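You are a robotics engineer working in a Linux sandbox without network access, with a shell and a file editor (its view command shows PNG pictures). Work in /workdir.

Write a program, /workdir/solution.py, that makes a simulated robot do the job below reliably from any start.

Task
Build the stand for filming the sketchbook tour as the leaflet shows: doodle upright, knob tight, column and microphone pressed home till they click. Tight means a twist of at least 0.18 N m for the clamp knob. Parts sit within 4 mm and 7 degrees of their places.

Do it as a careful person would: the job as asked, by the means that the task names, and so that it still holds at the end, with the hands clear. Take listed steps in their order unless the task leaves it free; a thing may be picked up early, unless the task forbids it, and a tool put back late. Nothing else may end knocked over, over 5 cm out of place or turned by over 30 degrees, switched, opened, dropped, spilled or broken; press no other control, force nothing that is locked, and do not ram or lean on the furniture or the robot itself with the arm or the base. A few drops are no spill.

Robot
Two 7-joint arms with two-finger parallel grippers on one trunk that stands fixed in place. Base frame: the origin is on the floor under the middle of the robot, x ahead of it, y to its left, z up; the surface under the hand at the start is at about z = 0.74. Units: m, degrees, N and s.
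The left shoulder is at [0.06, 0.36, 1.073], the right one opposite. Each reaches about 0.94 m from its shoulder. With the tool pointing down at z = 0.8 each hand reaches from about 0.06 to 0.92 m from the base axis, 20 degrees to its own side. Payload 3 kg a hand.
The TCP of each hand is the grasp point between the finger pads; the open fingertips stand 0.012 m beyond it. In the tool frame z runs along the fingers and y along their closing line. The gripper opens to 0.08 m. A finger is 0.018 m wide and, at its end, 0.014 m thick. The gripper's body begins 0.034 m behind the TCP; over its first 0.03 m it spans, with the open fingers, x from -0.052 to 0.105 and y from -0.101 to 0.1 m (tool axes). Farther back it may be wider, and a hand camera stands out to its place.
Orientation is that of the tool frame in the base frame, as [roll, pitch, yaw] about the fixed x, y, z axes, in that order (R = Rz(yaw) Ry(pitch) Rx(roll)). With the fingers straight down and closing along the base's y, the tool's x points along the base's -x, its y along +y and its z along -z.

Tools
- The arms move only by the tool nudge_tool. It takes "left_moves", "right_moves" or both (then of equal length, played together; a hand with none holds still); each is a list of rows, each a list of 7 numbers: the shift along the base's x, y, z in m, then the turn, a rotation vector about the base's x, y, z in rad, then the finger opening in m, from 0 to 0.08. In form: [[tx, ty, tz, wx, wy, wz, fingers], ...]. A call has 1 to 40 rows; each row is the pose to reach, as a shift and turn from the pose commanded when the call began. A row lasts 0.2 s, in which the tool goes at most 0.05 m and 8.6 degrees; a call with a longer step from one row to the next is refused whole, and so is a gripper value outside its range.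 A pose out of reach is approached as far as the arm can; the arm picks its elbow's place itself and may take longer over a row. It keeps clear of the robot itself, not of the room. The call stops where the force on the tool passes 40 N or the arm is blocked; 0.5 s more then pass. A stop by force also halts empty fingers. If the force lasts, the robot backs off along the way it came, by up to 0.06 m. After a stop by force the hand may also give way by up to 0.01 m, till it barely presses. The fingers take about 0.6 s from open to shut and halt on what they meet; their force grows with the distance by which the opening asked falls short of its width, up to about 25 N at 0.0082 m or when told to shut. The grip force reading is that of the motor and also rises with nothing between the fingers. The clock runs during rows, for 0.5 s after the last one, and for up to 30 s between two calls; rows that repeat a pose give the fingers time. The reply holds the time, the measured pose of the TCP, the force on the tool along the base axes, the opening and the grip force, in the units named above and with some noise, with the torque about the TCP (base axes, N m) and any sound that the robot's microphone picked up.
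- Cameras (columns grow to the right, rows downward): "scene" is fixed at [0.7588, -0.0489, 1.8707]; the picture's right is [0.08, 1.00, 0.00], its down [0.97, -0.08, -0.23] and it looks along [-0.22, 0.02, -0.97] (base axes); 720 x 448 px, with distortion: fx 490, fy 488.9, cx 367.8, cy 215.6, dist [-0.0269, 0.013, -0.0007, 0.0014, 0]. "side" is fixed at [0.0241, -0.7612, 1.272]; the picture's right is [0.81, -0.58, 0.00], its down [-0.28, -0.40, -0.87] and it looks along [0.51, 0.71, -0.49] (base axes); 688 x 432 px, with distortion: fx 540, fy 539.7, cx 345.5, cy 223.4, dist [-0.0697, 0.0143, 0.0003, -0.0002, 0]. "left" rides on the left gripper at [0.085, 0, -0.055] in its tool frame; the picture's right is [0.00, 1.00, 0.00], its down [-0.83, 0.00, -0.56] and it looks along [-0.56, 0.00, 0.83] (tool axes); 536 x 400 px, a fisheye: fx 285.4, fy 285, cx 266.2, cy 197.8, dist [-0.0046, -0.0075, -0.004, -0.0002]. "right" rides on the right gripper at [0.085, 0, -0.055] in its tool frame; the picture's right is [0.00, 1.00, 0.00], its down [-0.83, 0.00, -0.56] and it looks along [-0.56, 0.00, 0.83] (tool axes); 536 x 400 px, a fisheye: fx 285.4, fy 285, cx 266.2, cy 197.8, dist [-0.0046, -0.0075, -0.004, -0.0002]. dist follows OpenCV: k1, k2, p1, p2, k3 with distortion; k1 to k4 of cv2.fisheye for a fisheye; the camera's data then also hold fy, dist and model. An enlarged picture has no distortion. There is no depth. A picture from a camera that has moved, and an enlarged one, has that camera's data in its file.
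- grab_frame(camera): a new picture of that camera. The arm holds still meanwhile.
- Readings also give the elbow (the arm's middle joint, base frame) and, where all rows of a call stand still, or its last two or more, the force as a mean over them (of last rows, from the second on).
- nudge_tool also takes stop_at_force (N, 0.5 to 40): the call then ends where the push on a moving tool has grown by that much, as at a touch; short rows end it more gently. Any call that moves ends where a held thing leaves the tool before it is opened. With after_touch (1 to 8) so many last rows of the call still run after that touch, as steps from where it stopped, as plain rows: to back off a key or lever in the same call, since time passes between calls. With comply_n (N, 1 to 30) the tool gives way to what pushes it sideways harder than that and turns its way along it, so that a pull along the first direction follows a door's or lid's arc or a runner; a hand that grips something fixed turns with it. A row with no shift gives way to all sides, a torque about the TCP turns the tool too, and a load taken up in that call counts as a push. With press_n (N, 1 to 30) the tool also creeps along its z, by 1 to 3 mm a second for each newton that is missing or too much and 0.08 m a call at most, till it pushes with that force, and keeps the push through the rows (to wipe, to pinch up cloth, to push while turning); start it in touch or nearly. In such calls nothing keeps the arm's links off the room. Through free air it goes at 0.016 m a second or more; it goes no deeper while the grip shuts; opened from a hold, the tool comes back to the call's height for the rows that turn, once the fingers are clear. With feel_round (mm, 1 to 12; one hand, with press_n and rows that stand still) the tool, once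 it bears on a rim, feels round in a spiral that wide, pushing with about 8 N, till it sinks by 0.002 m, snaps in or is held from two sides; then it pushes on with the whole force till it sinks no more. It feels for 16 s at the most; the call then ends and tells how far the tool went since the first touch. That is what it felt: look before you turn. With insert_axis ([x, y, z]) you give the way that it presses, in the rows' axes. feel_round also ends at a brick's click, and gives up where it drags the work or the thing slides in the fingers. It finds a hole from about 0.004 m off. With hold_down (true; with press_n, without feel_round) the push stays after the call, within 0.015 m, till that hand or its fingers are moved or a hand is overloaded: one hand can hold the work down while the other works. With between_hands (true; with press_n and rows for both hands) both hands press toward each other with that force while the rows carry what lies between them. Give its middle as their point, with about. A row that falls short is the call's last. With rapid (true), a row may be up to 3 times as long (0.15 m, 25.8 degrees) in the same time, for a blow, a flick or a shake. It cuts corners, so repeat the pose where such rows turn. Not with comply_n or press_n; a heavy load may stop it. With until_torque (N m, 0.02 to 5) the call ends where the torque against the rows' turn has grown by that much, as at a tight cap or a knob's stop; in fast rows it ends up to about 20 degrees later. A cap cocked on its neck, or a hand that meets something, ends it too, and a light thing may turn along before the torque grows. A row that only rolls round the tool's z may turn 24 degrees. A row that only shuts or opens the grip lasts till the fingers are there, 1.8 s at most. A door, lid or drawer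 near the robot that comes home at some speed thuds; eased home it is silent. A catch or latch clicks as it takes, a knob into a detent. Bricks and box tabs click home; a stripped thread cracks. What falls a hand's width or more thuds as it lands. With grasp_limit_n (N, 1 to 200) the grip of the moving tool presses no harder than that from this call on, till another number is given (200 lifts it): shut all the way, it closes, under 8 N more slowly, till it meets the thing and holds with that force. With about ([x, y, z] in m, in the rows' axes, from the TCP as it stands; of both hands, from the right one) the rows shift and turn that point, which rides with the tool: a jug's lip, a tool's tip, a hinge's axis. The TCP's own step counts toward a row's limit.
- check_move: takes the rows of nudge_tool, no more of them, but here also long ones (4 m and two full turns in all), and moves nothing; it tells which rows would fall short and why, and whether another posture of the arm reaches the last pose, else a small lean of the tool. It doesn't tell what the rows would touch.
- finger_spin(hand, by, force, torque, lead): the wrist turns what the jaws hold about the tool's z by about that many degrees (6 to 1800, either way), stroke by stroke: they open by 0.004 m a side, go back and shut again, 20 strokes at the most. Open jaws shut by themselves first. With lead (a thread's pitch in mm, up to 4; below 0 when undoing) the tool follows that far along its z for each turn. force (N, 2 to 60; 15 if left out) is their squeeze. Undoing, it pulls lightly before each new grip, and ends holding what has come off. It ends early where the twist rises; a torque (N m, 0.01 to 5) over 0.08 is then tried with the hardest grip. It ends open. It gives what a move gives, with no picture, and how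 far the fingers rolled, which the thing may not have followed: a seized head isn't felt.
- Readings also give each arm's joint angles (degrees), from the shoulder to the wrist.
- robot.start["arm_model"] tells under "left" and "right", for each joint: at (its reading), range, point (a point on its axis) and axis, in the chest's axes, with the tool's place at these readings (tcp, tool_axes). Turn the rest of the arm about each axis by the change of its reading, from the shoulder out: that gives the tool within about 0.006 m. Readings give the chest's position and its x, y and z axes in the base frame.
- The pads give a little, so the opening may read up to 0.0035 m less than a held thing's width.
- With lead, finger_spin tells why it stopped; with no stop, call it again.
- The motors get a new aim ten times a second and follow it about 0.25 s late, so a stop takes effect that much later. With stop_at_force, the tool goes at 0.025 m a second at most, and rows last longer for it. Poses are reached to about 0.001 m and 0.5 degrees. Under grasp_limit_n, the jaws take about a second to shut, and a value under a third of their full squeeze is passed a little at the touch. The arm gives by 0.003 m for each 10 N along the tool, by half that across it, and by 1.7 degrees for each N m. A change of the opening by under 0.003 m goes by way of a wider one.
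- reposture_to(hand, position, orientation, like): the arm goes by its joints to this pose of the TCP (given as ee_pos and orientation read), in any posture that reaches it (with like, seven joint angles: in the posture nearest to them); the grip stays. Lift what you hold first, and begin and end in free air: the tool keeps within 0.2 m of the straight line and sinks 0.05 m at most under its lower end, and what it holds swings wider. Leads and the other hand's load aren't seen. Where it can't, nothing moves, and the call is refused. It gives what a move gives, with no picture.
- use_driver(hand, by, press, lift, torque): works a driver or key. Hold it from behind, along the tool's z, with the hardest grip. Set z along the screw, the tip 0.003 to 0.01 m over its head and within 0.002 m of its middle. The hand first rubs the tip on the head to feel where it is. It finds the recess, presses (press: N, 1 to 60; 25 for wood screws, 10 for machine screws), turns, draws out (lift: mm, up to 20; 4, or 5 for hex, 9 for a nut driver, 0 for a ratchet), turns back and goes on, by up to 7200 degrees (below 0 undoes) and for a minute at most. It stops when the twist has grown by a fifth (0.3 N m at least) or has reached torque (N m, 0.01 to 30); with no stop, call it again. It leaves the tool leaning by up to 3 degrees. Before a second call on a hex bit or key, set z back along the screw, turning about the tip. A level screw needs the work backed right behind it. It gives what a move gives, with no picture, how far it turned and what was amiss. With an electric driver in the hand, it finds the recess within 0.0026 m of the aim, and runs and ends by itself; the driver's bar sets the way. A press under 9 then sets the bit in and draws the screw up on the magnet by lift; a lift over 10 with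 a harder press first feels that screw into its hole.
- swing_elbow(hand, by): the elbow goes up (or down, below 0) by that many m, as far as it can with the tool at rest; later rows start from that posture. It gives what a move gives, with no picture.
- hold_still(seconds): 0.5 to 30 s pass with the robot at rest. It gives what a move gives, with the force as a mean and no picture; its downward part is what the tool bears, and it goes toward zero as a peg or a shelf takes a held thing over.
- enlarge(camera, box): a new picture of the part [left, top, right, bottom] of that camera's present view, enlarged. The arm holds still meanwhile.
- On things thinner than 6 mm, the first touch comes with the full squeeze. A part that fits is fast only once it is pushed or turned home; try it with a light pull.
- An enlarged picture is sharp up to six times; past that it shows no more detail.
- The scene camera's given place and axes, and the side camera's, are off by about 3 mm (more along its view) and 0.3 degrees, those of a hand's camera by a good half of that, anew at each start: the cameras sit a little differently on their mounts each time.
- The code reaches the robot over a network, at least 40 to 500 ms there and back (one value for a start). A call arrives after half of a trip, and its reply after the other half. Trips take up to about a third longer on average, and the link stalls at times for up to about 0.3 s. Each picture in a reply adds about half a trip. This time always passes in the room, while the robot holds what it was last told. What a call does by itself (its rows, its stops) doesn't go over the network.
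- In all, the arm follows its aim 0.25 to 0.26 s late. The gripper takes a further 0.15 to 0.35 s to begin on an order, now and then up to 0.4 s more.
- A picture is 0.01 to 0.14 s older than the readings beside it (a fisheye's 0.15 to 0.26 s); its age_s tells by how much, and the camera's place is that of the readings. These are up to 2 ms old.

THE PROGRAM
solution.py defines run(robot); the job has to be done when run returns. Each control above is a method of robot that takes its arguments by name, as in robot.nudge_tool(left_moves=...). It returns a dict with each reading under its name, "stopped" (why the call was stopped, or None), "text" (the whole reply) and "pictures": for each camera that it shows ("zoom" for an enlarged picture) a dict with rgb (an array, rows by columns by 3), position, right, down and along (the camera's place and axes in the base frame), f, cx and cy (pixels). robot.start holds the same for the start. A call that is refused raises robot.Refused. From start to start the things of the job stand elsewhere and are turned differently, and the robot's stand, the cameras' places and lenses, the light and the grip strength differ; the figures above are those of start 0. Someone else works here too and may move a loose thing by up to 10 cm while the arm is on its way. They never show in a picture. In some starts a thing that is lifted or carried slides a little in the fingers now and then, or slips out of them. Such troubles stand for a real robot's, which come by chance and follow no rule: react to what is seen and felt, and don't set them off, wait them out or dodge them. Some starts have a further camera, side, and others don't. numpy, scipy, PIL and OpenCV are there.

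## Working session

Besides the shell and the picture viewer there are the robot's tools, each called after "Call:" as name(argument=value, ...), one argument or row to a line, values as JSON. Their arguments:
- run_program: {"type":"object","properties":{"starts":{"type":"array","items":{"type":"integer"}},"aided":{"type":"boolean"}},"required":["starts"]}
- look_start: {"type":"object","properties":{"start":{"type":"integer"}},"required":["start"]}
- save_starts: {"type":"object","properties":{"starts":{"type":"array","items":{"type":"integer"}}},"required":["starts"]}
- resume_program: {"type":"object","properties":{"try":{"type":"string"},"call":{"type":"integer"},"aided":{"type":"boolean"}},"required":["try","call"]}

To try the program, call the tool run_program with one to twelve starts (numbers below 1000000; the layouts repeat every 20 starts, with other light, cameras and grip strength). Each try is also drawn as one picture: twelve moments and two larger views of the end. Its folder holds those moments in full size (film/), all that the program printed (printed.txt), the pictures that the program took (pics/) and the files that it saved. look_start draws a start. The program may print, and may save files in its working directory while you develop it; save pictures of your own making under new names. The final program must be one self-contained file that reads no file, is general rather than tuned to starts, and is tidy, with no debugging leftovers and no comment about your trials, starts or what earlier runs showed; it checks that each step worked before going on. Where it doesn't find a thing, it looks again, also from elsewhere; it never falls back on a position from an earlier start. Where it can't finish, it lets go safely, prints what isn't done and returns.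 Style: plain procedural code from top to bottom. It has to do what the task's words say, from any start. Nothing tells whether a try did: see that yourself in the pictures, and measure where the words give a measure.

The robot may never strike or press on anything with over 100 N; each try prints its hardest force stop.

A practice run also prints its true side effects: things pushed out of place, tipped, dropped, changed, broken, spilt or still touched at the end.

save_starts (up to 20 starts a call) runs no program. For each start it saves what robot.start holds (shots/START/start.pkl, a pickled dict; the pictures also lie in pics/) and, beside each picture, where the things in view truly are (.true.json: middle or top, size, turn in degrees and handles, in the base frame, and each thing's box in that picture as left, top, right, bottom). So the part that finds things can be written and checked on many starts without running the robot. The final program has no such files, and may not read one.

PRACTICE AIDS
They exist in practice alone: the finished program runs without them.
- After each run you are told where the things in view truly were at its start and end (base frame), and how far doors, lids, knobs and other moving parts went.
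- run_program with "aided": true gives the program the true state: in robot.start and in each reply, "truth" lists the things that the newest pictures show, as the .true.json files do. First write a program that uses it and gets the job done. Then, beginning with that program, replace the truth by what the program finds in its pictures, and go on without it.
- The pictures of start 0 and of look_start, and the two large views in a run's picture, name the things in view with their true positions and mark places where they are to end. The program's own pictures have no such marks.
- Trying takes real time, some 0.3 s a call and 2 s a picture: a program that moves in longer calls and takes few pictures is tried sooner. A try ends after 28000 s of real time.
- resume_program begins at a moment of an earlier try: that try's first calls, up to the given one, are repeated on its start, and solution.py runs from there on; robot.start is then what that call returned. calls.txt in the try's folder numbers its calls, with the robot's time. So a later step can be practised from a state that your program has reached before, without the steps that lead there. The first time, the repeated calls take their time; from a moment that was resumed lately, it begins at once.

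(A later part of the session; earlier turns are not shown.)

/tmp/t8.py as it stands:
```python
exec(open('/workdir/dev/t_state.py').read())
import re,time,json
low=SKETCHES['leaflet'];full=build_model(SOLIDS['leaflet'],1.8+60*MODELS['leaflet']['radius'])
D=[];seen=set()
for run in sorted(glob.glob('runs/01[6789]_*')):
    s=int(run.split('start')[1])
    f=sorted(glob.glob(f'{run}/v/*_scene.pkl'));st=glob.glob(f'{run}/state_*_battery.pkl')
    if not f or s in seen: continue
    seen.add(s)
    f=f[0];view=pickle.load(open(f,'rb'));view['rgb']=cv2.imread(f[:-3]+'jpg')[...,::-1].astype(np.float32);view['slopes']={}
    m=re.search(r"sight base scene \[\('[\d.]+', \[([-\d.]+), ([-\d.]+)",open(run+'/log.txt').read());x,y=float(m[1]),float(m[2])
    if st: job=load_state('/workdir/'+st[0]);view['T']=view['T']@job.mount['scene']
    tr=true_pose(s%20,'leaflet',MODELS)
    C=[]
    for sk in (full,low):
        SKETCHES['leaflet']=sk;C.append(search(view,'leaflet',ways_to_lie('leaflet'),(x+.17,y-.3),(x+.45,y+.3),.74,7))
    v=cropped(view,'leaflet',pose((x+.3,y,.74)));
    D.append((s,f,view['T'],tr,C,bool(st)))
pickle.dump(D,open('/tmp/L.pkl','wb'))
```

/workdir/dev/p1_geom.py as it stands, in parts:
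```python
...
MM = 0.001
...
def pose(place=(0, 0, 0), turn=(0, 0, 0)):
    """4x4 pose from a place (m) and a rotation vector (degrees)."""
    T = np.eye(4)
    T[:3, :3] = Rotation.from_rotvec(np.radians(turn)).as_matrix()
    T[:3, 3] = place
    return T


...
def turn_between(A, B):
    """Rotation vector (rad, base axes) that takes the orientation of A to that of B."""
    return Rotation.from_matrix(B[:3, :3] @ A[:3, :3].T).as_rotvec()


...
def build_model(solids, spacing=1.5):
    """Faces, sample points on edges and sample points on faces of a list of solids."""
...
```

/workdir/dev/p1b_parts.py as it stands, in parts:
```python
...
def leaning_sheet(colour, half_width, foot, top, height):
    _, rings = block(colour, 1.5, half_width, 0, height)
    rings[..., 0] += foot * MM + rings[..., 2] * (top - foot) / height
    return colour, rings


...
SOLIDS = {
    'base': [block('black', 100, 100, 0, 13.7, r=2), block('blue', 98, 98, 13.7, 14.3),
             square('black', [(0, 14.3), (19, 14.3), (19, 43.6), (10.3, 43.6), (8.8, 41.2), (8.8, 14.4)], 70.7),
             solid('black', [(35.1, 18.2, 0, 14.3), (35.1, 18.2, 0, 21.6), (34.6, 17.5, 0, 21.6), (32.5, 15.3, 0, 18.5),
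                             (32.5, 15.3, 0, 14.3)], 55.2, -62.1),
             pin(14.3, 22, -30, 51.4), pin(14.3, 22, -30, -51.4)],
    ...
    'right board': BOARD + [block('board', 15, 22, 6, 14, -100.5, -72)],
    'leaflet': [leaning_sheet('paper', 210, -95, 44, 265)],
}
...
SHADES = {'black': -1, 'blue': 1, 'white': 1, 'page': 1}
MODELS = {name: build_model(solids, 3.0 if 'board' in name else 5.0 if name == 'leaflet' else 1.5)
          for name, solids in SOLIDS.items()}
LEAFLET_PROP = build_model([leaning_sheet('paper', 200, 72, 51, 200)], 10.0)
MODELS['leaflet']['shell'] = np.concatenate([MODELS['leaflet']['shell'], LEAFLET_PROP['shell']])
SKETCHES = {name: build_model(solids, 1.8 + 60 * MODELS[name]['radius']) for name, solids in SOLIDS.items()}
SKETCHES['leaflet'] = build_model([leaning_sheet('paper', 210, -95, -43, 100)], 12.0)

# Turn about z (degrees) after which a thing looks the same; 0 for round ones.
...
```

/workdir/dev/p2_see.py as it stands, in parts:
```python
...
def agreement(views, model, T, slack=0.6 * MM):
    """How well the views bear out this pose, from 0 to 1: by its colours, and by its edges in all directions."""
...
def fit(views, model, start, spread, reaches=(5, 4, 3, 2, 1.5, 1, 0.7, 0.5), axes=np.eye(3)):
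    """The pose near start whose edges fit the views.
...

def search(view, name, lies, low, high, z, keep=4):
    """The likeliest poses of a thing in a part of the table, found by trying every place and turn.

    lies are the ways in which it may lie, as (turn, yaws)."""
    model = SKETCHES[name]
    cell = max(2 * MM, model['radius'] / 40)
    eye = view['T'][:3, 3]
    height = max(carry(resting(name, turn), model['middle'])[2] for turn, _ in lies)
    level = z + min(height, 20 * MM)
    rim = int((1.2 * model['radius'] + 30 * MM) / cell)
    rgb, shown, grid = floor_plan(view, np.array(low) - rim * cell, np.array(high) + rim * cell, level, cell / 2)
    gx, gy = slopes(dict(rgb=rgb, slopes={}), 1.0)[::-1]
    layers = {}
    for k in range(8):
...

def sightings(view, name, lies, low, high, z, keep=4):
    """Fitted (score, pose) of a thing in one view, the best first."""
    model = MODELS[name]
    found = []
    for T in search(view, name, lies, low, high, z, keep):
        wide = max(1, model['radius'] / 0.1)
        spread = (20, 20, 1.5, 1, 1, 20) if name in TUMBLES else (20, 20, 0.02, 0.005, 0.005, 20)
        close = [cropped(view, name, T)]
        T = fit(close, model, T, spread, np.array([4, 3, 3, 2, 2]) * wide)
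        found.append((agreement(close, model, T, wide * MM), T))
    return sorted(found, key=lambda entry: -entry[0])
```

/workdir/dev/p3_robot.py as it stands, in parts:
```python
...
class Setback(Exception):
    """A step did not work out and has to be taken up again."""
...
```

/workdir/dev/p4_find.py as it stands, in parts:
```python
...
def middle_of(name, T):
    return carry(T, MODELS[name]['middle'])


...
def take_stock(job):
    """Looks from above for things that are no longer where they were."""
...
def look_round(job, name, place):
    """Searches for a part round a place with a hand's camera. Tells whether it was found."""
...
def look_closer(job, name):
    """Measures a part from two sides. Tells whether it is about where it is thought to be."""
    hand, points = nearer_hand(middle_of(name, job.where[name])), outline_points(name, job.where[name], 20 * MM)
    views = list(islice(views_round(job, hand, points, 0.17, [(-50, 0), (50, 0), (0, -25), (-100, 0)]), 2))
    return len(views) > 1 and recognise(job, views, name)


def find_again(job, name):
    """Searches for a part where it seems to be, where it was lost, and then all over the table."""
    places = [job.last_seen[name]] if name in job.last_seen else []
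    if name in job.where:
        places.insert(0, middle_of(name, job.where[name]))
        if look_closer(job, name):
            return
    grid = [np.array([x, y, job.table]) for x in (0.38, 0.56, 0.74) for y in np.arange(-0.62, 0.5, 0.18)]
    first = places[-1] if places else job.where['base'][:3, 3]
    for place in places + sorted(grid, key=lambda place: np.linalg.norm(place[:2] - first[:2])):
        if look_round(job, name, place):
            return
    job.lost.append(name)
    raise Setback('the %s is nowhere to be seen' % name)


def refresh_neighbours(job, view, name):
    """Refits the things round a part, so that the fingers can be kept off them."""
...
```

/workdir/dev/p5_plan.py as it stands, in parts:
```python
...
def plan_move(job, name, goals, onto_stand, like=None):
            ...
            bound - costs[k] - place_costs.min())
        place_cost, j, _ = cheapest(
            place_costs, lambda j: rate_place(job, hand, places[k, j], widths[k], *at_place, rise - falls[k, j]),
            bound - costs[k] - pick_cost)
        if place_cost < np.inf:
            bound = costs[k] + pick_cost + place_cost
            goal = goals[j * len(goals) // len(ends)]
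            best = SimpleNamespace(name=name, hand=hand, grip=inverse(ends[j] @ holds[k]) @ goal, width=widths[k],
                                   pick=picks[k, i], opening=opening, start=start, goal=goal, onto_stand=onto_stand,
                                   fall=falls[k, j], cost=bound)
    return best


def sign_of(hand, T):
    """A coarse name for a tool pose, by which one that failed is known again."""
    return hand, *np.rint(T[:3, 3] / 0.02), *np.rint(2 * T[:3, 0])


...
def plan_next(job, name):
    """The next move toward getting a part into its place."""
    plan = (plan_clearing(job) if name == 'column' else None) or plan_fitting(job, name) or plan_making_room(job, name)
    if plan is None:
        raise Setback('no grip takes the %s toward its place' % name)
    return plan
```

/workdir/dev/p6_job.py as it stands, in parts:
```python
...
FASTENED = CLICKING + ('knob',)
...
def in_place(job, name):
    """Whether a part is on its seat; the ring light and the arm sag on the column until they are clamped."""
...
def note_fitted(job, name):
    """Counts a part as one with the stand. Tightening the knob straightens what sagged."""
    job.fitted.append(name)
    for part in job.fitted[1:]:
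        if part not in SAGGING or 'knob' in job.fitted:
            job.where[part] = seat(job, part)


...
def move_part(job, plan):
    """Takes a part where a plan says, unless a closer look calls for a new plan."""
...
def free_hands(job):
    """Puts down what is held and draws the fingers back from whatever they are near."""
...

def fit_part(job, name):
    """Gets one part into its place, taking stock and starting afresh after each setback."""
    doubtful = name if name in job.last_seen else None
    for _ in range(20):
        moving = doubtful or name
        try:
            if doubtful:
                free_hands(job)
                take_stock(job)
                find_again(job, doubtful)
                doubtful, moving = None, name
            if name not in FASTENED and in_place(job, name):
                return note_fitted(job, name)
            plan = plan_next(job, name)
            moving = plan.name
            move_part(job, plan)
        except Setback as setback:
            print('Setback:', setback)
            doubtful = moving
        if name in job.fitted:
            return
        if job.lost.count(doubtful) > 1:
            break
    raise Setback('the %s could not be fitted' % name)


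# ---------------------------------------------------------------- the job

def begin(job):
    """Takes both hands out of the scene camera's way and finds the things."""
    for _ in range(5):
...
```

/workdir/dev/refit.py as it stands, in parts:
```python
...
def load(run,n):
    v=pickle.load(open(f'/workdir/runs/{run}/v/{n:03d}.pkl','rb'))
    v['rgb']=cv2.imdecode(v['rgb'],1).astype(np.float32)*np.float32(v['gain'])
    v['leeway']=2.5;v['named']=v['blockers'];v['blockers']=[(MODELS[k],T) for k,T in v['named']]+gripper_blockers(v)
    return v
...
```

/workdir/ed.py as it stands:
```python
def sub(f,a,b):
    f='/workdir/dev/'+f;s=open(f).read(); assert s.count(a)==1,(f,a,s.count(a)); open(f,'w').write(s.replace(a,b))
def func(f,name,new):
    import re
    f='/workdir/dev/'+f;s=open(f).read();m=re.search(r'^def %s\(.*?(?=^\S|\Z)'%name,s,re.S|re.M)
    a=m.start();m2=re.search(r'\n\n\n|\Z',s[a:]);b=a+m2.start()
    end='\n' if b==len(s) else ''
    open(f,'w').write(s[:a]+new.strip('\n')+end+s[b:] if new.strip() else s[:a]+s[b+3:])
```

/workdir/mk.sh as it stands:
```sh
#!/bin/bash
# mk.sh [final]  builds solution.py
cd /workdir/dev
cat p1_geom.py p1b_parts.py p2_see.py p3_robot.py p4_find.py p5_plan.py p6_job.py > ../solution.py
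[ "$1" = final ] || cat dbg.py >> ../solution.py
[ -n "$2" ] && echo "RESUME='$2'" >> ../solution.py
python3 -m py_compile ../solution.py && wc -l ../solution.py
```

View /tmp/a.jpg

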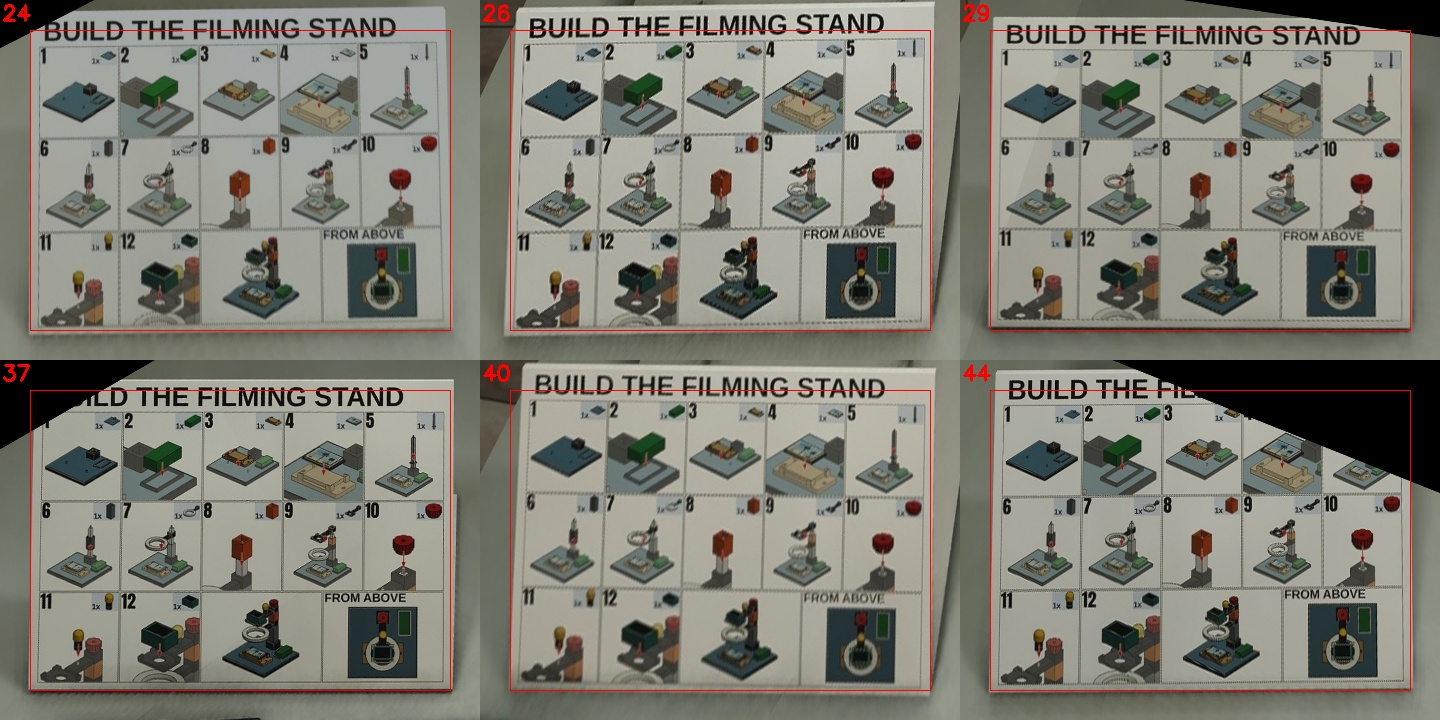

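```bash
cd /workdir; sed -i "s/leaning_sheet('paper', 210, -95, 44, 265)/leaning_sheet('paper', 210, -95, 57, 265)/; s/leaning_sheet('paper', 210, -95, -43, 100)/leaning_sheet('paper', 210, -95, -38, 100)/; s/leaning_sheet('paper', 200, 72, 51, 200)/leaning_sheet('paper', 200, 95, 50, 230)/" dev/p1b_parts.py; OMP_NUM_THREADS=1 python3 /tmp/t8.py; cat > /tmp/t10.py <<'EOF'
exec(open('/workdir/dev/t_state.py').read())
D=pickle.load(open('/tmp/L.pkl','rb'));M=MODELS['leaflet']
for s,f,VT,tr,C,cal in D:
    view=pickle.load(open(f,'rb'));view['rgb']=cv2.imread(f[:-3]+'jpg')[...,::-1].astype(np.float32);view['slopes']={};view['T']=VT
    T0=tr@pose(M['middle']*[1,1,0]) if tr is not None else None
    o=[]
    for shade in (0,1):
      SHADES['paper']=shade
      for c in C:
        r=[]
        for T in c:
            T=fit([view],M,T,(20,20,.02,.005,.005,20),np.array([4,3,3,2,2])*2.6);r.append((agreement([view],M,T,2.6*MM),T))
        sc,T=max(r,key=lambda e:e[0])
        ref=T0 if T0 is not None else np.eye(4)
        o.append('%.2f (%.0f %.0f %.0f)'%(sc,*(T-ref)[:2,3]/MM,np.degrees(turn_between(ref,T))[2]))
    print(s,' | '.join(o),flush=True)
EOF
OMP_NUM_THREADS=1 python3 /tmp/t10.py
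```

```text
23 0.63 (949 95 0) | 0.25 (992 101 -1) | 0.64 (949 95 0) | 0.20 (990 101 -1)
24 0.57 (1 0 0) | 0.31 (50 14 -0) | 0.57 (1 0 0) | 0.22 (48 13 -1)
25 0.52 (1 -3 0) | 0.31 (21 3 8) | 0.60 (1 1 1) | 0.27 (20 3 7)
26 0.66 (1 2 1) | 0.22 (47 11 -1) | 0.66 (1 2 1) | 0.18 (46 11 -1)
27 0.28 (869 -152 10) | 0.61 (945 -109 12) | 0.25 (869 -152 9) | 0.61 (945 -109 12)
30 0.55 (796 -64 0) | 0.58 (796 -63 0) | 0.55 (796 -64 0) | 0.57 (796 -63 0)
31 0.63 (893 -99 0) | 0.63 (893 -99 0) | 0.63 (893 -99 0) | 0.63 (893 -99 0)
33 0.56 (893 101 -0) | 0.20 (964 101 -0) | 0.56 (893 101 -0) | 0.16 (964 103 0)
28 0.64 (1 1 -0) | 0.33 (18 3 5) | 0.67 (0 1 -0) | 0.29 (18 3 5)
29 0.58 (2 1 -1) | 0.58 (3 0 0) | 0.57 (3 1 -0) | 0.57 (3 1 0)
32 0.62 (936 51 1) | 0.62 (936 51 1) | 0.62 (936 51 1) | 0.62 (936 51 1)
34 0.61 (849 48 -8) | 0.61 (849 48 -8) | 0.61 (849 48 -8) | 0.61 (849 48 -8)
35 0.63 (-2 -7 0) | 0.19 (57 41 -2) | 0.63 (-2 -7 -0) | 0.15 (54 40 -2)
36 0.61 (2 0 -0) | 0.61 (2 0 -0) | 0.61 (2 0 -0) | 0.61 (2 0 -0)
37 0.57 (2 -5 -0) | 0.49 (2 -2 0) | 0.50 (2 -5 -0) | 0.49 (2 -2 0)
38 0.64 (2 -7 -0) | 0.21 (36 8 8) | 0.63 (2 -7 -0) | 0.16 (41 8 8)
39 0.64 (1 1 0) | 0.22 (23 7 9) | 0.64 (1 1 0) | 0.19 (23 8 9)
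40 0.66 (1 0 -0) | 0.22 (44 51 -3) | 0.68 (1 0 -0) | 0.17 (41 82 -15)
41 0.49 (2 0 0) | 0.51 (0 0 -0) | 0.49 (2 0 0) | 0.49 (1 0 0)
42 0.63 (923 32 -1) | 0.38 (958 49 -1) | 0.64 (923 32 -1) | 0.36 (958 49 -1)
43 0.34 (859 -83 -1) | 0.66 (951 92 1) | 0.30 (860 -84 -1) | 0.66 (951 92 1)
44 0.59 (-0 -0 0) | 0.59 (3 -0 1) | 0.63 (1 -0 0) | 0.62 (2 -0 0)
45 0.67 (0 -0 0) | 0.19 (141 22 1) | 0.67 (0 -0 0) | 0.15 (66 10 -3)
46 0.61 (0 1 0) | 0.62 (-0 1 -0) | 0.59 (1 1 0) | 0.60 (0 1 0)
47 0.57 (944 -111 12) | 0.56 (945 -111 11) | 0.56 (945 -111 11) | 0.56 (945 -111 11)
48 0.63 (0 0 -1) | 0.65 (0 0 -1) | 0.63 (0 0 -1) | 0.64 (0 0 -1)
49 0.61 (1 2 0) | 0.64 (0 2 -0) | 0.61 (1 2 0) | 0.62 (1 2 0)
50 0.54 (796 -62 1) | 0.54 (796 -62 1) | 0.54 (796 -62 1) | 0.54 (796 -62 1)
```

```bash
cd /workdir; PYTHONPATH=. python3 - <<'EOF'
from ed import *
sub('p1b_parts.py',"""SKETCHES = {name: build_model(solids, 1.8 + 60 * MODELS[name]['radius']) for name, solids in SOLIDS.items()}
SKETCHES['leaflet'] = build_model([leaning_sheet('paper', 210, -95, -38, 100)], 12.0)
""","""
# Coarse models to search with. Of the leaflet only the lower part may be in the picture.
SKETCHES = {name: [build_model(solids, 1.8 + 60 * MODELS[name]['radius'])] for name, solids in SOLIDS.items()}
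SKETCHES['leaflet'].append(build_model([leaning_sheet('paper', 210, -95, -38, 100)], 12.0))
""")
sub('p2_see.py',"def search(view, name, lies, low, high, z, keep=4):","def search(view, name, model, lies, low, high, z, keep):")
sub('p2_see.py',"""    model = SKETCHES[name]
""","")
sub('p2_see.py',"""    for T in search(view, name, lies, low, high, z, keep):""","""    for T in [T for sketch in SKETCHES[name] for T in search(view, name, sketch, lies, low, high, z, keep)]:""")
sub('p2_see.py',"def sightings(view, name, lies, low, high, z, keep=4):","def sightings(view, name, lies, low, high, z, keep):")

# a part that is not found at first does not hold up the others
func('p4_find.py','find_again','''
def find_again(job, name):
    """Searches for a part where it seems to be, where it was lost, and then all over the table. Tells whether it was found."""
    places = [job.last_seen[name]] if name in job.last_seen else []
    if name in job.where:
        places.insert(0, middle_of(name, job.where[name]))
        if look_closer(job, name):
            return True
    grid = [np.array([x, y, job.table]) for x in (0.38, 0.56, 0.74) for y in np.arange(-0.62, 0.5, 0.18)]
    first = places[-1] if places else job.where['base'][:3, 3]
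    for place in places + sorted(grid, key=lambda place: np.linalg.norm(place[:2] - first[:2])):
        if look_round(job, name, place):
            return True
    job.lost.append(name)
    job.where.pop(name, None)
    return False
''')
func('p6_job.py','fit_part','''
def fit_part(job, name):
    """Gets one part into its place, taking stock and starting afresh after each setback.

    The tool poses of a plan that failed count for less from then on."""
    doubtful = name if name in job.last_seen or name not in job.where else None
    for _ in range(20):
        job.plan = None
        try:
            if doubtful:
                free_hands(job)
                take_stock(job)
                if not find_again(job, doubtful):
                    raise Setback('the %s is nowhere to be seen' % doubtful)
                doubtful = None
            if name not in FASTENED and in_place(job, name):
                return note_fitted(job, name)
            job.plan = plan_next(job, name)
            move_part(job, job.plan)
        except Setback as setback:
            print('Setback:', setback)
            doubtful = doubtful or (job.plan.name if job.plan else name)
            if job.plan:
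                job.shunned += [sign_of(job.plan.hand, T) for T in (job.plan.pick, job.plan.place)]
        if name in job.fitted:
            return
        if job.lost.count(doubtful) > 1:
            break
    raise Setback('the %s could not be fitted' % name)
''')
EOF
grep -n "shunned" dev/p*.py
```

```text
dev/p5_plan.py:110:            return cost + extra + 3 * job.shunned.count(sign_of(hand, T)), opening
dev/p5_plan.py:119:        return cost + 3 * job.shunned.count(sign_of(hand, T)), None
dev/p6_job.py:23:        job.shunned.append(sign_of(plan.hand, plan.pick))
dev/p6_job.py:56:        job.shunned.append(sign_of(hand, plan.pick))
dev/p6_job.py:64:        job.shunned.append(sign_of(hand, plan.pick))
dev/p6_job.py:375:                job.shunned += [sign_of(job.plan.hand, T) for T in (job.plan.pick, job.plan.place)]
dev/p6_job.py:439:                          shunned=[], lost=[], arms={hand: read_arm(robot.start, hand) for hand in HANDS},
```

```bash
cd /workdir; PYTHONPATH=. python3 - <<'EOF'
from ed import *
func('p6_job.py','fit_part','''
def fit_part(job, name):
    """Gets one part into its place, taking stock and starting afresh after each setback.

    Where a setback comes again, the tool poses of that plan count for less from then on."""
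    doubtful, setbacks = name if name in job.last_seen or name not in job.where else None, []
    for _ in range(20):
        plan = None
        try:
            if doubtful:
                free_hands(job)
                take_stock(job)
                if not find_again(job, doubtful):
                    raise Setback('the %s is nowhere to be seen' % doubtful)
                doubtful = None
            if name not in FASTENED and in_place(job, name):
                return note_fitted(job, name)
            plan = plan_next(job, name)
            move_part(job, plan)
        except Setback as setback:
            print('Setback:', setback)
            doubtful = doubtful or (plan.name if plan else name)
            if plan and str(setback) in setbacks:
                job.shunned += [sign_of(plan.hand, T) for T in (plan.pick, plan.place)]
            setbacks.append(str(setback))
        if name in job.fitted:
            return
        if job.lost.count(doubtful) > 1:
            break
    raise Setback('the %s could not be fitted' % name)
''')
sub('p5_plan.py','''pick=picks[k, i], opening=opening, start=start, goal=goal, onto_stand=onto_stand,
                                   fall=falls[k, j], cost=bound)''','''pick=picks[k, i], place=places[k, j], opening=opening, start=start, goal=goal,
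                                   onto_stand=onto_stand, fall=falls[k, j], cost=bound)''')
EOF
sed -i 's/job.where\[.leaflet.\]=job.where\[.base.\]@pose((0.27,0,0))/job.where["leaflet"]=job.where["base"]@pose((0.28,0,0))/' dev/t_plan.py
(OMP_NUM_THREADS=1 python3 dev/t_plan.py 0 1 2 3 4 5 6 7 8 9 > /tmp/p1.txt 2>&1 &) ; OMP_NUM_THREADS=1 python3 dev/t_plan.py 10 11 12 13 14 15 16 17 18 19 > /tmp/p2.txt 2>&1; sleep 20; cat /tmp/p1.txt /tmp/p2.txt
```

```text
0 book:r 3.7 z6,x-0 ln0 f0 1s | CLEAR None 7s | colum:ASIDE l 7.4 z58,x0 ln15 f0 8s | colum:r 7.8 z94,x-7 ln30 f0 0s | long :r 7.9 z61,x-6 ln45 f0 0s | ring :l 5.4 z16,x-41 ln15 f0 0s | short:l 2.2 z30,x0 ln0 f8 0s | arm:r 6.8 z14,x-100 ln0 f0 0s
1 CLEAR None 1s | colum:l 6.1 z92,x0 ln30 f0 0s | long :r 7.8 z61,x0 ln45 f0 0s | ring :r 4.0 z16,x-41 ln15 f0 0s | short:r 2.2 z30,x0 ln0 f8 0s | arm:r 5.3 z14,x-100 ln0 f0 0s
2 CLEAR None 3s | colum:l 8.1 z77,x0 ln30 f0 0s | long :l 8.0 z61,x-6 ln45 f0 0s | ring :l 5.7 z16,x-69 ln8 f0 0s | short:r 3.9 z30,x0 ln0 f8 0s
3 CLEAR None 2s | colum:l 6.5 z91,x0 ln30 f0 0s | long :ASIDE l 3.2 z50,x-0 ln8 f0 4s | long :r 8.0 z61,x-6 ln45 f0 0s | ring :l 5.0 z16,x-41 ln15 f0 0s | short:r 2.9 z30,x0 ln0 f8 0s | arm:r 4.7 z14,x-50 ln0 f0 0s
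4 CLEAR None 6s | colum:l 5.9 z91,x0 ln30 f0 0s | long :r 7.6 z61,x-6 ln45 f0 0s | ring :r 4.4 z14,x-100 ln0 f0 0s | short:r 2.1 z30,x0 ln0 f8 0s | arm:l 4.4 z16,x-47 ln15 f0 1s
5 CLEAR None 2s | colum:l 6.2 z91,x0 ln30 f0 0s | long :ASIDE r 1.2 z50,x0 ln0 f0 1s | long :r 7.8 z61,x-6 ln45 f0 0s | ring :l 4.9 z16,x-41 ln15 f0 0s | short:r 2.5 z30,x0 ln0 f8 0s
6 CLEAR None 1s | colum:l 5.9 z92,x0 ln30 f0 0s | long :r 7.6 z61,x-6 ln45 f0 0s | ring :r 4.2 z16,x-41 ln15 f0 0s | short:r 2.6 z30,x0 ln0 f8 0s
7 CLEAR None 1s | colum:l 6.9 z92,x0 ln30 f0 0s | long :r 8.0 z61,x-6 ln45 f0 0s | ring :l 3.8 z16,x-41 ln15 f0 0s | short:r 2.3 z30,x0 ln0 f8 0s
8 CLEAR None 5s | colum:l 7.8 z91,x0 ln30 f0 0s | long :r 7.5 z61,x-6 ln45 f0 0s | ring :l 3.7 z16,x-41 ln15 f0 0s | short:r 2.0 z30,x0 ln0 f8 0s | knob:ASIDE r 9.4 z18,x-5 ln45 f0 2s | knob:r 0.5 z15,x0 ln0 f0 0s
9 CLEAR None 1s | colum:l 6.7 z91,x0 ln30 f0 0s | long :r 7.9 z61,x-6 ln45 f0 0s | ring :l 4.8 z16,x-41 ln15 f0 0s | short:r 2.4 z30,x0 ln0 f8 0s
10 CLEAR ('microphone', np.float64(0.4)) 20s | CLEAR None 3s | colum:l 5.8 z92,x0 ln30 f0 0s | long :r 7.3 z61,x0 ln45 f0 0s | short:l 2.8 z30,x0 ln0 f8 1s | arm:r 4.4 z14,x-50 ln0 f0 0s
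11 batte:l 4.2 z21,x0 ln0 f0 1s | CLEAR None 7s | colum:l 7.0 z77,x0 ln30 f0 0s | long :r 7.8 z61,x-6 ln45 f0 0s | ring :r 4.2 z16,x-41 ln15 f0 0s | short:r 2.2 z30,x0 ln0 f8 0s
12 CLEAR None 2s | colum:l 6.5 z91,x0 ln30 f0 0s | long :r 8.2 z61,x-6 ln45 f0 0s | ring :l 4.6 z16,x-41 ln15 f0 0s | short:l 2.5 z30,x0 ln0 f8 0s
13 CLEAR None 8s | colum:l 6.0 z92,x0 ln30 f0 0s | long :l 7.8 z61,x-6 ln45 f0 0s | ring :l 5.0 z14,x-100 ln0 f0 0s | short:r 2.7 z30,x0 ln0 f8 0s
14 rest:r 4.0 z18,x0 ln0 f0 1s | CLEAR None 11s | colum:l 6.0 z92,x0 ln30 f0 0s | long :r 7.6 z61,x-6 ln45 f0 0s | ring :l 4.1 z16,x-41 ln15 f0 0s | short:r 2.0 z30,x0 ln0 f8 0s
15 book:r 4.8 z10,x0 ln0 f0 1s | CLEAR None 3s | colum:l 6.2 z92,x0 ln30 f0 0s | long :r 8.0 z61,x-6 ln45 f0 0s | ring :l 5.1 z14,x-100 ln0 f0 0s | short:r 2.7 z30,x0 ln0 f8 0s
16 rest:r 7.7 z16,x0 ln15 f0 0s | CLEAR None 1s | colum:l 10.2 z107,x0 ln15 f0 2s | long :r 8.7 z61,x-6 ln45 f0 0s | ring :l 4.7 z16,x-41 ln15 f0 0s | short:r 2.5 z30,x0 ln0 f8 0s
17 CLEAR None 2s | colum:l 6.2 z92,x0 ln30 f0 0s | long :l 7.8 z61,x-6 ln45 f0 0s | ring :l 4.6 z16,x-41 ln15 f0 0s | short:r 2.8 z30,x0 ln0 f8 0s | arm:ASIDE r 8.2 z16,x-26 ln7 f0 1s | arm:r 1.4 z14,x-50 ln0 f0 0s
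18 CLEAR None 2s | colum:l 6.1 z92,x0 ln30 f0 0s | long :l 8.8 z61,x-6 ln45 f0 0s | ring :l 5.1 z14,x-100 ln0 f0 0s | short:r 3.1 z30,x0 ln0 f8 0s
19 batte:r 4.2 z21,x-15 ln15 f0 2s | CLEAR None 4s | colum:l 5.8 z92,x0 ln30 f0 0s | long :r 7.4 z61,x0 ln45 f0 0s | ring :r 3.7 z16,x-41 ln15 f0 0s | short:r 1.8 z30,x0 ln0 f8 0s | knob:r 5.1 z17,x0 ln7 f0 2s
```

```bash
cd /workdir; ./mk.sh; wc -l solution.py dev/*.py; ls runs | tail -20; df -h /workdir | tail -1; free -m
```

```text
2364 ../solution.py
  2364 solution.py
    36 dev/col.py
   111 dev/dbg.py
    30 dev/dims.py
    11 dev/e1.py
    38 dev/e2.py
    28 dev/e3.py
    28 dev/e4.py
    28 dev/e5.py
    25 dev/e6.py
    36 dev/fitbase.py
    67 dev/fitdims.py
    36 dev/lib0.py
    21 dev/o2.py
    16 dev/off.py
    28 dev/ortho.py
   178 dev/p1_geom.py
   113 dev/p1b_parts.py
   389 dev/p2_see.py
   389 dev/p3_robot.py
   405 dev/p4_find.py
   329 dev/p5_plan.py
   450 dev/p6_job.py
    59 dev/refit.py
    18 dev/t_cal.py
    33 dev/t_drop.py
    28 dev/t_plan.py
    20 dev/t_search.py
    23 dev/t_state.py
    10 dev/vw.py
  5347 total
017_start36
017_start37
017_start38
017_start39
018_start28
018_start30
018_start34
018_start35
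018_start38
018_start40
018_start41
018_start42
019_start43
019_start44
019_start45
019_start46
019_start47
019_start48
019_start49
019_start50
/dev/vda        252G  5.0G   77G   7% /
               total        used        free      shared  buff/cache   available
Mem:            3987         409        3363          13         463        3577
Swap:              0           0           0
```

```bash
cd /workdir; cat dev/p3_robot.py
```

```text
# ---------------------------------------------------------------- the arms

HANDS = {'left': 1, 'right': -1}
DOWN = np.diag([-1.0, 1.0, -1.0, 1.0])
WIDE = 0.08
HOVER = 0.075
LIFT = 0.03
# Middles of balls that make up the forearm, from the wrist: back toward the elbow, and to the side on which it bulges.
FOREARM = np.array([(0, 0), (70, 0), (140, 0), (210, 0), (280, 0), (0, 40), (0, 80), (60, 75), (120, 65), (180, 40)]) * MM


class Setback(Exception):
    """A step did not work out and has to be taken up again."""


def call(job, control, **arguments):
    try:
        reply = getattr(job.robot, control)(**arguments)
    except job.robot.Refused as refusal:
        raise Setback('the robot refused a call: %s' % refusal)
    job.readings.update(reply)
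    job.sounds += ' %s' % reply.get('heard', '')
    return reply


def tool(job, hand):
    T = np.eye(4)
    T[:3, :3] = Rotation.from_euler('xyz', job.readings[hand + '_orientation'], degrees=True).as_matrix()
    T[:3, 3] = job.readings[hand + '_ee_pos']
    return T


def tool_pose(place, yaw, lean=(0, 0)):
    """The tool pointing down, turned by a yaw and then leant by a level rotation vector (degrees)."""
    return pose(place, (lean[0], lean[1], 0)) @ pose(turn=(0, 0, yaw)) @ DOWN


def lean_of(T):
    return np.degrees(np.arccos(np.clip(-T[2, 2], -1, 1)))


def heading(hand, T):
    return np.degrees(np.arctan2(T[1, 3] - 0.36 * HANDS[hand], T[0, 3] - 0.06))


def unfold(hand, T):
    """Place, yaw and lean of a tool pose as six numbers, the yaw counted within the wrist's range."""
    lean = unit(np.cross(T[:3, 2], UP)) * lean_of(T)
    upright = pose(turn=-lean) @ T @ DOWN
    middle = heading(hand, T) - 45 * HANDS[hand]
    yaw = middle + (np.degrees(np.arctan2(upright[1, 0], upright[0, 0])) - middle + 180) % 360 - 180
    return np.array([*T[:3, 3], yaw, *lean[:2]])


def backed(T, by):
    return shifted(T, -by * T[:3, 2])


def joint_frames(arm, angles):
    """Points and axes of the joints and the pose of the tool at these joint angles (rad), in the base frame."""
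    T, points, axes = arm['chest'], [], []
    for point, axis, turn in zip(arm['point'], arm['axis'], angles - arm['at']):
        points.append(T[:3, :3] @ point + T[:3, 3])
        axes.append(T[:3, :3] @ axis)
        hinge = np.eye(4)
        hinge[:3, :3] = cv2.Rodrigues(axis * turn)[0]
        hinge[:3, 3] = point - hinge[:3, :3] @ point
        T = T @ hinge
    return np.array(points), np.array(axes), T @ arm['tool']


def joint_angles(job, hand):
    return np.radians(job.readings[hand + '_joint angles'])


def joint_step(arm, angles, T, limits, pull=0.0):
    """The joint angles after the least step toward a tool pose, and how far off the tool was before."""
    points, axes, now = joint_frames(arm, angles)
    error = np.concatenate([T[:3, 3] - now[:3, 3], 0.3 * turn_between(now, T)])
    slope, free = np.vstack([np.cross(axes, now[:3, 3] - points).T, 0.3 * axes.T]), np.ones(7, bool)
    for _ in range(2):
        slope, pull = slope * free, pull * free
        step = pull + slope.T @ np.linalg.solve(slope @ slope.T + 1e-4 * np.eye(6), error - slope @ pull)
        free = np.where(step < 0, angles > limits[0], angles < limits[1])
        if free.all():
            break
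    return np.clip(angles + step / max(1, abs(step).max() / 0.5), *limits), np.linalg.norm(error)


def posture(job, hand, T):
    """Joint angles (rad) with the elbow up that come nearest to a tool pose, and whether they reach it."""
    arm = job.arms[hand]
    easy = np.radians([-HANDS[hand] * heading(hand, T), 20, 0, 100, 0, 60,
                       HANDS[hand] * (unfold(hand, T)[3] - heading(hand, T))])
    angles = easy
    for count in range(20):
        pull = (easy - angles) * [0.1, 0, 0.2, 0, 0.1, 0, 0] * (count < 6)
        angles, off = joint_step(arm, angles, T, arm['easy'], pull)
        if count > 6 and off < 0.5 * MM:
            return angles, True
    return angles, False


def read_arm(start, hand):
    model = start['arm_model'][hand]
    chest, end = pose(start['chest position']), pose(model['tcp'])
    chest[:3, :3], end[:3, :3] = np.transpose(start['chest axes']), np.transpose(model['tool_axes'])
    easy = np.transpose(model['range']) + [[8], [-8]]
    easy[0, 3] = 34
    return dict(chest=chest, tool=end, point=np.array(model['point']), axis=unit(np.array(model['axis'])),
                at=np.radians(model['at']), range=np.radians(model['range']).T, easy=np.radians(easy))


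def between(hand, start, end, step, turn):
    """Tool poses from start to end, at most a step (m) and a turn (degrees) apart."""
    a, b = unfold(hand, start), unfold(hand, end)
    count = max(distance(start, end) / step, (abs(b[3] - a[3]) + 0.7 * np.linalg.norm(b[4:] - a[4:])) / turn,
                np.linalg.norm(b[4:] - a[4:]) / turn)
    return [tool_pose(c[:3], c[3], c[4:]) for c in np.linspace(a, b, int(count) + 2)[1:]]


def along(hand, stops, step, turn):
    return [T for a, b in zip(stops, stops[1:]) for T in between(hand, a, b, step, turn)]


def rows_through(job, hand, poses):
    now, last, rows = tool(job, hand), np.zeros(3), []
    for T in poses:
        turn = turn_between(now, T)
        last = turn - 2 * np.pi * unit(turn) if np.linalg.norm(turn - last) > np.pi else turn
        rows.append([*map(float, T[:3, 3] - now[:3, 3]), *map(float, last), float(job.opening[hand])])
    return rows


def check_held(job):
    """Notes it if the held part has left the fingers."""
    held = job.held
    if held and job.readings[held.hand + '_opening'] < held.width - 7 * MM:
        job.held = None
        job.last_seen[held.name] = carry(tool(job, held.hand) @ held.grip, MODELS[held.name]['middle'])
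        raise Setback('the %s slipped out of the fingers' % held.name)


def play(job, hand, poses, **options):
    """Takes the tool through poses, one for each row. Tells why it was stopped, if it was."""
    while poses:
        now = tool(job, hand)
        count = next((k for k, T in enumerate(poses) if k == 40 or degrees_between(now, T) > 165), len(poses))
        reply = call(job, 'nudge_tool', **{hand + '_moves': rows_through(job, hand, poses[:count])}, **options)
        check_held(job)
        if reply['stopped']:
            return reply['stopped']
        poses = poses[count:]
    return None


def arrived(job, hand, end, shift, angle):
    return distance(tool(job, hand), end) < shift and degrees_between(tool(job, hand), end) < angle


def move(job, hand, *ends):
    """Moves through free air by way of some poses."""
    for way in (ends, ends[-1:]):
        poses = along(hand, [tool(job, hand), *way], 0.03 if job.held else 0.04, 7)
        stopped = play(job, hand, poses + poses[-1:] * 2)
        if stopped:
            raise Setback('the %s arm was stopped: %s' % (hand, stopped))
        if arrived(job, hand, ends[-1], 6 * MM, 2):
            return
    raise Setback('the %s arm fell short' % hand)


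def feel(job, hand, end, force=6, step=4 * MM):
    """Moves finely until the tool is at a pose or touches something. Tells whether it touched."""
    poses = between(hand, tool(job, hand), end, step, 2)
    return play(job, hand, poses + poses[-1:], stop_at_force=force, comply_n=30) is not None


def settle(job, hand, end):
    """Goes to a pose close by as exactly as the arm can."""
    for _ in range(3):
        if feel(job, hand, end):
            raise Setback('the %s hand met something' % hand)
        if arrived(job, hand, end, 0.6 * MM, 0.5):
            break


def set_fingers(job, hand, opening):
    job.opening[hand] = opening
    call(job, 'nudge_tool', **{hand + '_moves': rows_through(job, hand, [tool(job, hand)] * 3)})


# ---------------------------------------------------------------- keeping clear

def gripper_boxes(opening):
    """Middles and half sizes of boxes round the gripper, in the tool frame; those behind the fingers with room to spare."""
    half = opening / MM / 2
    spans = [(-25, 25, -105, 105, -50, -31), (-33, 33, -105, 105, -112, -50), (-55, -25, -19, 19, -85, -39),
             (72, 113, -19, 19, -86, -44), (52, 75, -10, 10, -92, -62), (30, 52, -10, 10, -102, -72),
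             (-48, 48, -48, 48, -175, -105), (-92, -45, -36, 36, -160, -108)]
    for x, inner, outer, low, high in [(8.8, 0, 14.5, -5, 12.3), (10, 4, 20, -14, -5), (10.5, 7, 26, -34, -14)]:
        spans += [(-x, x, half + inner, half + outer, low, high), (-x, x, -half - outer, -half - inner, low, high)]
    spans = np.array(spans).reshape(-1, 3, 2) * MM
    return spans.mean(2), (spans[..., 1] - spans[..., 0]) / 2


def box_gap(T, middles, halves, points, floor=-np.inf, far=25 * MM):
    """The least gap between boxes that ride on a pose and some points or a floor, up to a far one."""
    centres, extents = carry(T, middles), halves @ abs(T[:3, :3]).T
    low, high = (centres - extents).min(0), (centres + extents).max(0)
    gap = min(far, low[2] - floor)
    near = points[points[:, 2] > low[2] - far]
    near = carry(inverse(T), near[((near > low - far) & (near < high + far)).all(1)]).T
    if near.size:
        x, y, z = (abs(near[k] - middles[:, k, None]) - halves[:, k, None] for k in range(3))
        gap = min(gap, np.maximum(np.maximum(x, y), z).min())
    return gap


def hand_gap(job, T, opening, points):
    return box_gap(T, *gripper_boxes(opening), points, job.table)


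def part_gap(job, name, T, points):
    return box_gap(T, MODELS[name]['middle'][None], MODELS[name]['half'][None], points, job.table)


def arm_gap(job, hand, angles, points):
    """The least gap between wrist or forearm and some points or the table."""
    joints, axes, T = joint_frames(job.arms[hand], angles)
    forearm = joints[5] + HANDS[hand] * FOREARM @ [axes[4], -axes[5]]
    balls = np.concatenate([forearm, np.linspace(backed(T, 0.207)[:3, 3], joints[5], 2, endpoint=False)])
    near = points[points[:, 2] > balls[:, 2].min() - 0.09]
    return np.linalg.norm(near[:, None] - balls, axis=2).min(initial=balls[:, 2].min() - job.table) - 0.055


def arm_fits(job, hand, T, points):
    """Whether the arm reaches a tool pose with ease and is clear of some points there."""
    angles, reached = posture(job, hand, T)
    return reached and arm_gap(job, hand, angles, points) > 25 * MM


def arm_follows(job, hand, stops, points, with_ease):
    """Whether the arm stays clear of some points as the tool goes by way of some poses.

    With ease, it also must not run into the ends of its joints or turn its wrist over."""
    arm, angles = job.arms[hand], joint_angles(job, hand)
    room = min(15 * MM if with_ease else 7 * MM, arm_gap(job, hand, angles, points) - 2 * MM)
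    for T in along(hand, [tool(job, hand)] + stops, 0.04, 8):
        for _ in range(3):
            angles, off = joint_step(arm, angles, T, arm['range'])
        if arm_gap(job, hand, angles, points) < room or with_ease and off > 2 * MM:
            return False
    return not with_ease or abs(angles - posture(job, hand, stops[-1])[0])[4] < np.pi / 2


def obstacles(job, without=()):
    clouds = [carry(T, MODELS[name]['shell']) for name, T in job.where.items() if name not in without]
    return np.concatenate(clouds + [job.clutter])


def way_gap(job, T, opening, points):
    gap = hand_gap(job, T, opening, points)
    return min(gap, part_gap(job, job.held.name, T @ job.held.grip, points)) if job.held else gap


def ways_out(T):
    """Poses close by, through which a tool pose can be left or come to."""
    steps = [(far * np.cos(angle), far * np.sin(angle), 0) for far in (0.04, 0.09) for angle in np.radians(range(0, 360, 45))]
    return [T, backed(T, 0.07)] + [shifted(backed(T, by), step) for by in (0, 0.04) for step in steps]


def low_routes(start, end):
    """Ways that stay low for their first part."""
    across, over = (end - start)[:3, 3] * [1, 1, 0], shifted(end, 0.03 * UP)
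    for share, rise in product((0.5, 0.35), (0.015, 0.05, 0.085)):
        low = shifted(start, rise * UP)
        yield [low, shifted(low, share * across), shifted(over, 0.8 * (share - 1) * across), over, end]


def routes(job, hand, end, clear):
    """Ways to a tool pose, from straight to high, drawn in and upright. A part is not raised high near the table's edge."""
    start = tool(job, hand)
    if job.held and end[2, 3] > start[2, 3] + 0.1 and (job.table_top @ (*start[:2, 3], 1)).max() > -0.13:
        yield from low_routes(start, end)
    yield [end]
    for open_above in (False, True):
        firsts, lasts = ([*islice((T for T in ways_out(stop) if not open_above or clear([stop, T, shifted(T, 0.16 * UP)])), 2)]
                         for stop in (start, end))
        for last, first in product(lasts, firsts):
            inward = [(0.45, 0.3 * HANDS[hand]) - T[:2, 3] for T in (first, last)]
            for pull, rise in sorted(product((0, 0.07, 0.15, 0.3), (0, 0.04, 0.08, 0.13, 0.2)), key=sum):
                height = max(first[2, 3], last[2, 3]) + rise
                high = [shifted(T, (*unit(way) * min(pull, np.linalg.norm(way)), height - T[2, 3]))
                        for T, way in zip((first, last), inward)]
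                upright = [tool_pose(T[:3, 3], unfold(hand, T)[3]) for T in high]
                for over in [high] + [upright] * int(rise > 0.1 and max(map(lean_of, high)) > 20):
                    stops = [start, first, *over, last, end]
                    yield [b for a, b in zip(stops, stops[1:]) if not np.allclose(a, b)]


def travel(job, hand, end, then=()):
    """Takes the hand, with what it holds, to a pose by a way that is clear and in reach.

    The arm also has to be clear at the poses to which it is then to go."""
    for other in HANDS:
        if other != hand:
            park(job, other)
    job.parked.discard(hand)
    go_round(job, hand, end, then)


def clear_routes(job, hand, end, then=()):
    """The routes to a pose that keep off all things: the roomy ones first, then the tight ones."""
    start, points = tool(job, hand), obstacles(job)
    opening = max(job.opening[hand], job.readings[hand + '_opening'])
    gaps = [(way_gap(job, T, opening, points) - MM, T) for T in (start, end)]
    for room, growth, with_ease in [(20 * MM, 0.25, True), (20 * MM, 0.25, False), (7 * MM, 0.05, False), (2 * MM, 0, False)]:
        def clear(stops):
            return all(way_gap(job, T, opening, points) >= min(room, *(gap + growth * distance(T, stop) for gap, stop in gaps))
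                       for T in along(hand, stops, 0.015, 8))

        for route in routes(job, hand, end, clear):
            if clear([start] + route) and arm_follows(job, hand, [*route, *then], points, with_ease):
                yield route


def go_round(job, hand, end, then=()):
    """Goes to a pose by a clear route. An arm that has wound itself up too far for that is first unwound, high up."""
    for attempt in range(2):
        if attempt:
            unwind(job, hand)
        for route in islice(clear_routes(job, hand, end, then), 12):
            if in_reach(job, hand, route):
                return move(job, hand, *route)
    raise Setback('there is no clear way for the %s arm' % hand)


def in_reach(job, hand, route):
    poses = along(hand, [tool(job, hand)] + route, 0.02, 10)
    poses = poses[::-1 - len(poses) // 20][::-1]
    reply = call(job, 'check_move', **{hand + '_moves': rows_through(job, hand, poses)})
    return 'fall short' not in reply['text']


def reset_posture(job, hand, end):
    """Goes to a pose by the joints, with the elbow up."""
    orientation = Rotation.from_matrix(end[:3, :3]).as_euler('xyz', degrees=True)
    call(job, 'reposture_to', hand=hand, position=end[:3, 3].tolist(), orientation=orientation.tolist(),
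         like=np.degrees(posture(job, hand, end)[0]).tolist())
    check_held(job)


def stiff_wrist_route(job, hand, place):
    """Tool poses on the way to a place that need no turn of the wrist's joints."""
    arm, angles, route = job.arms[hand], joint_angles(job, hand), []
    correction = tool(job, hand) @ inverse(joint_frames(arm, angles)[2])
    for _ in range(12):
        points, axes, T = joint_frames(arm, angles)
        slope = np.cross(axes, T[:3, 3] - points)[:4].T
        angles[:4] += np.linalg.pinv(slope, 0.05) @ (place - tool(job, hand)[:3, 3]) / 12
        route.append(correction @ joint_frames(arm, angles)[2])
    return route


def unwind(job, hand):
    """Takes the hand high over the table, if need be with a stiff wrist, and gives the arm its plain posture there."""
    high, start, points = tool_pose((0.45, 0.25 * HANDS[hand], 1.12), -45 * HANDS[hand]), tool(job, hand), obstacles(job)
    route = next((route for route in islice(clear_routes(job, hand, high), 6) if in_reach(job, hand, route)), [])
    room = min(10 * MM, way_gap(job, start, job.opening[hand], points) - MM)
    for aside in [(0, 0), (-0.1, 0), (0, 0.1 * HANDS[hand]), (0, -0.1 * HANDS[hand])]:
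        stiff = stiff_wrist_route(job, hand, (*(start[:2, 3] + aside), 1.12))
        if not route and all(way_gap(job, T, job.opening[hand], points) > room for T in stiff):
            route = stiff
    play(job, hand, along(hand, [start] + route, 0.02, 7), stop_at_force=10)
    if tool(job, hand)[2, 3] > 1.05:
        reset_posture(job, hand, high)


def park(job, hand):
    """Takes a hand out of the way of the other one and of the scene camera, and leaves the arm in its plain posture."""
    if hand not in job.parked:
        end = tool_pose((0.27, 0.62 * HANDS[hand], 1.1), 30 * HANDS[hand])
        go_round(job, hand, end)
        job.parked.add(hand)
        if abs(joint_angles(job, hand) - posture(job, hand, end)[0]).max() > np.radians(45):
            reset_posture(job, hand, end)
```

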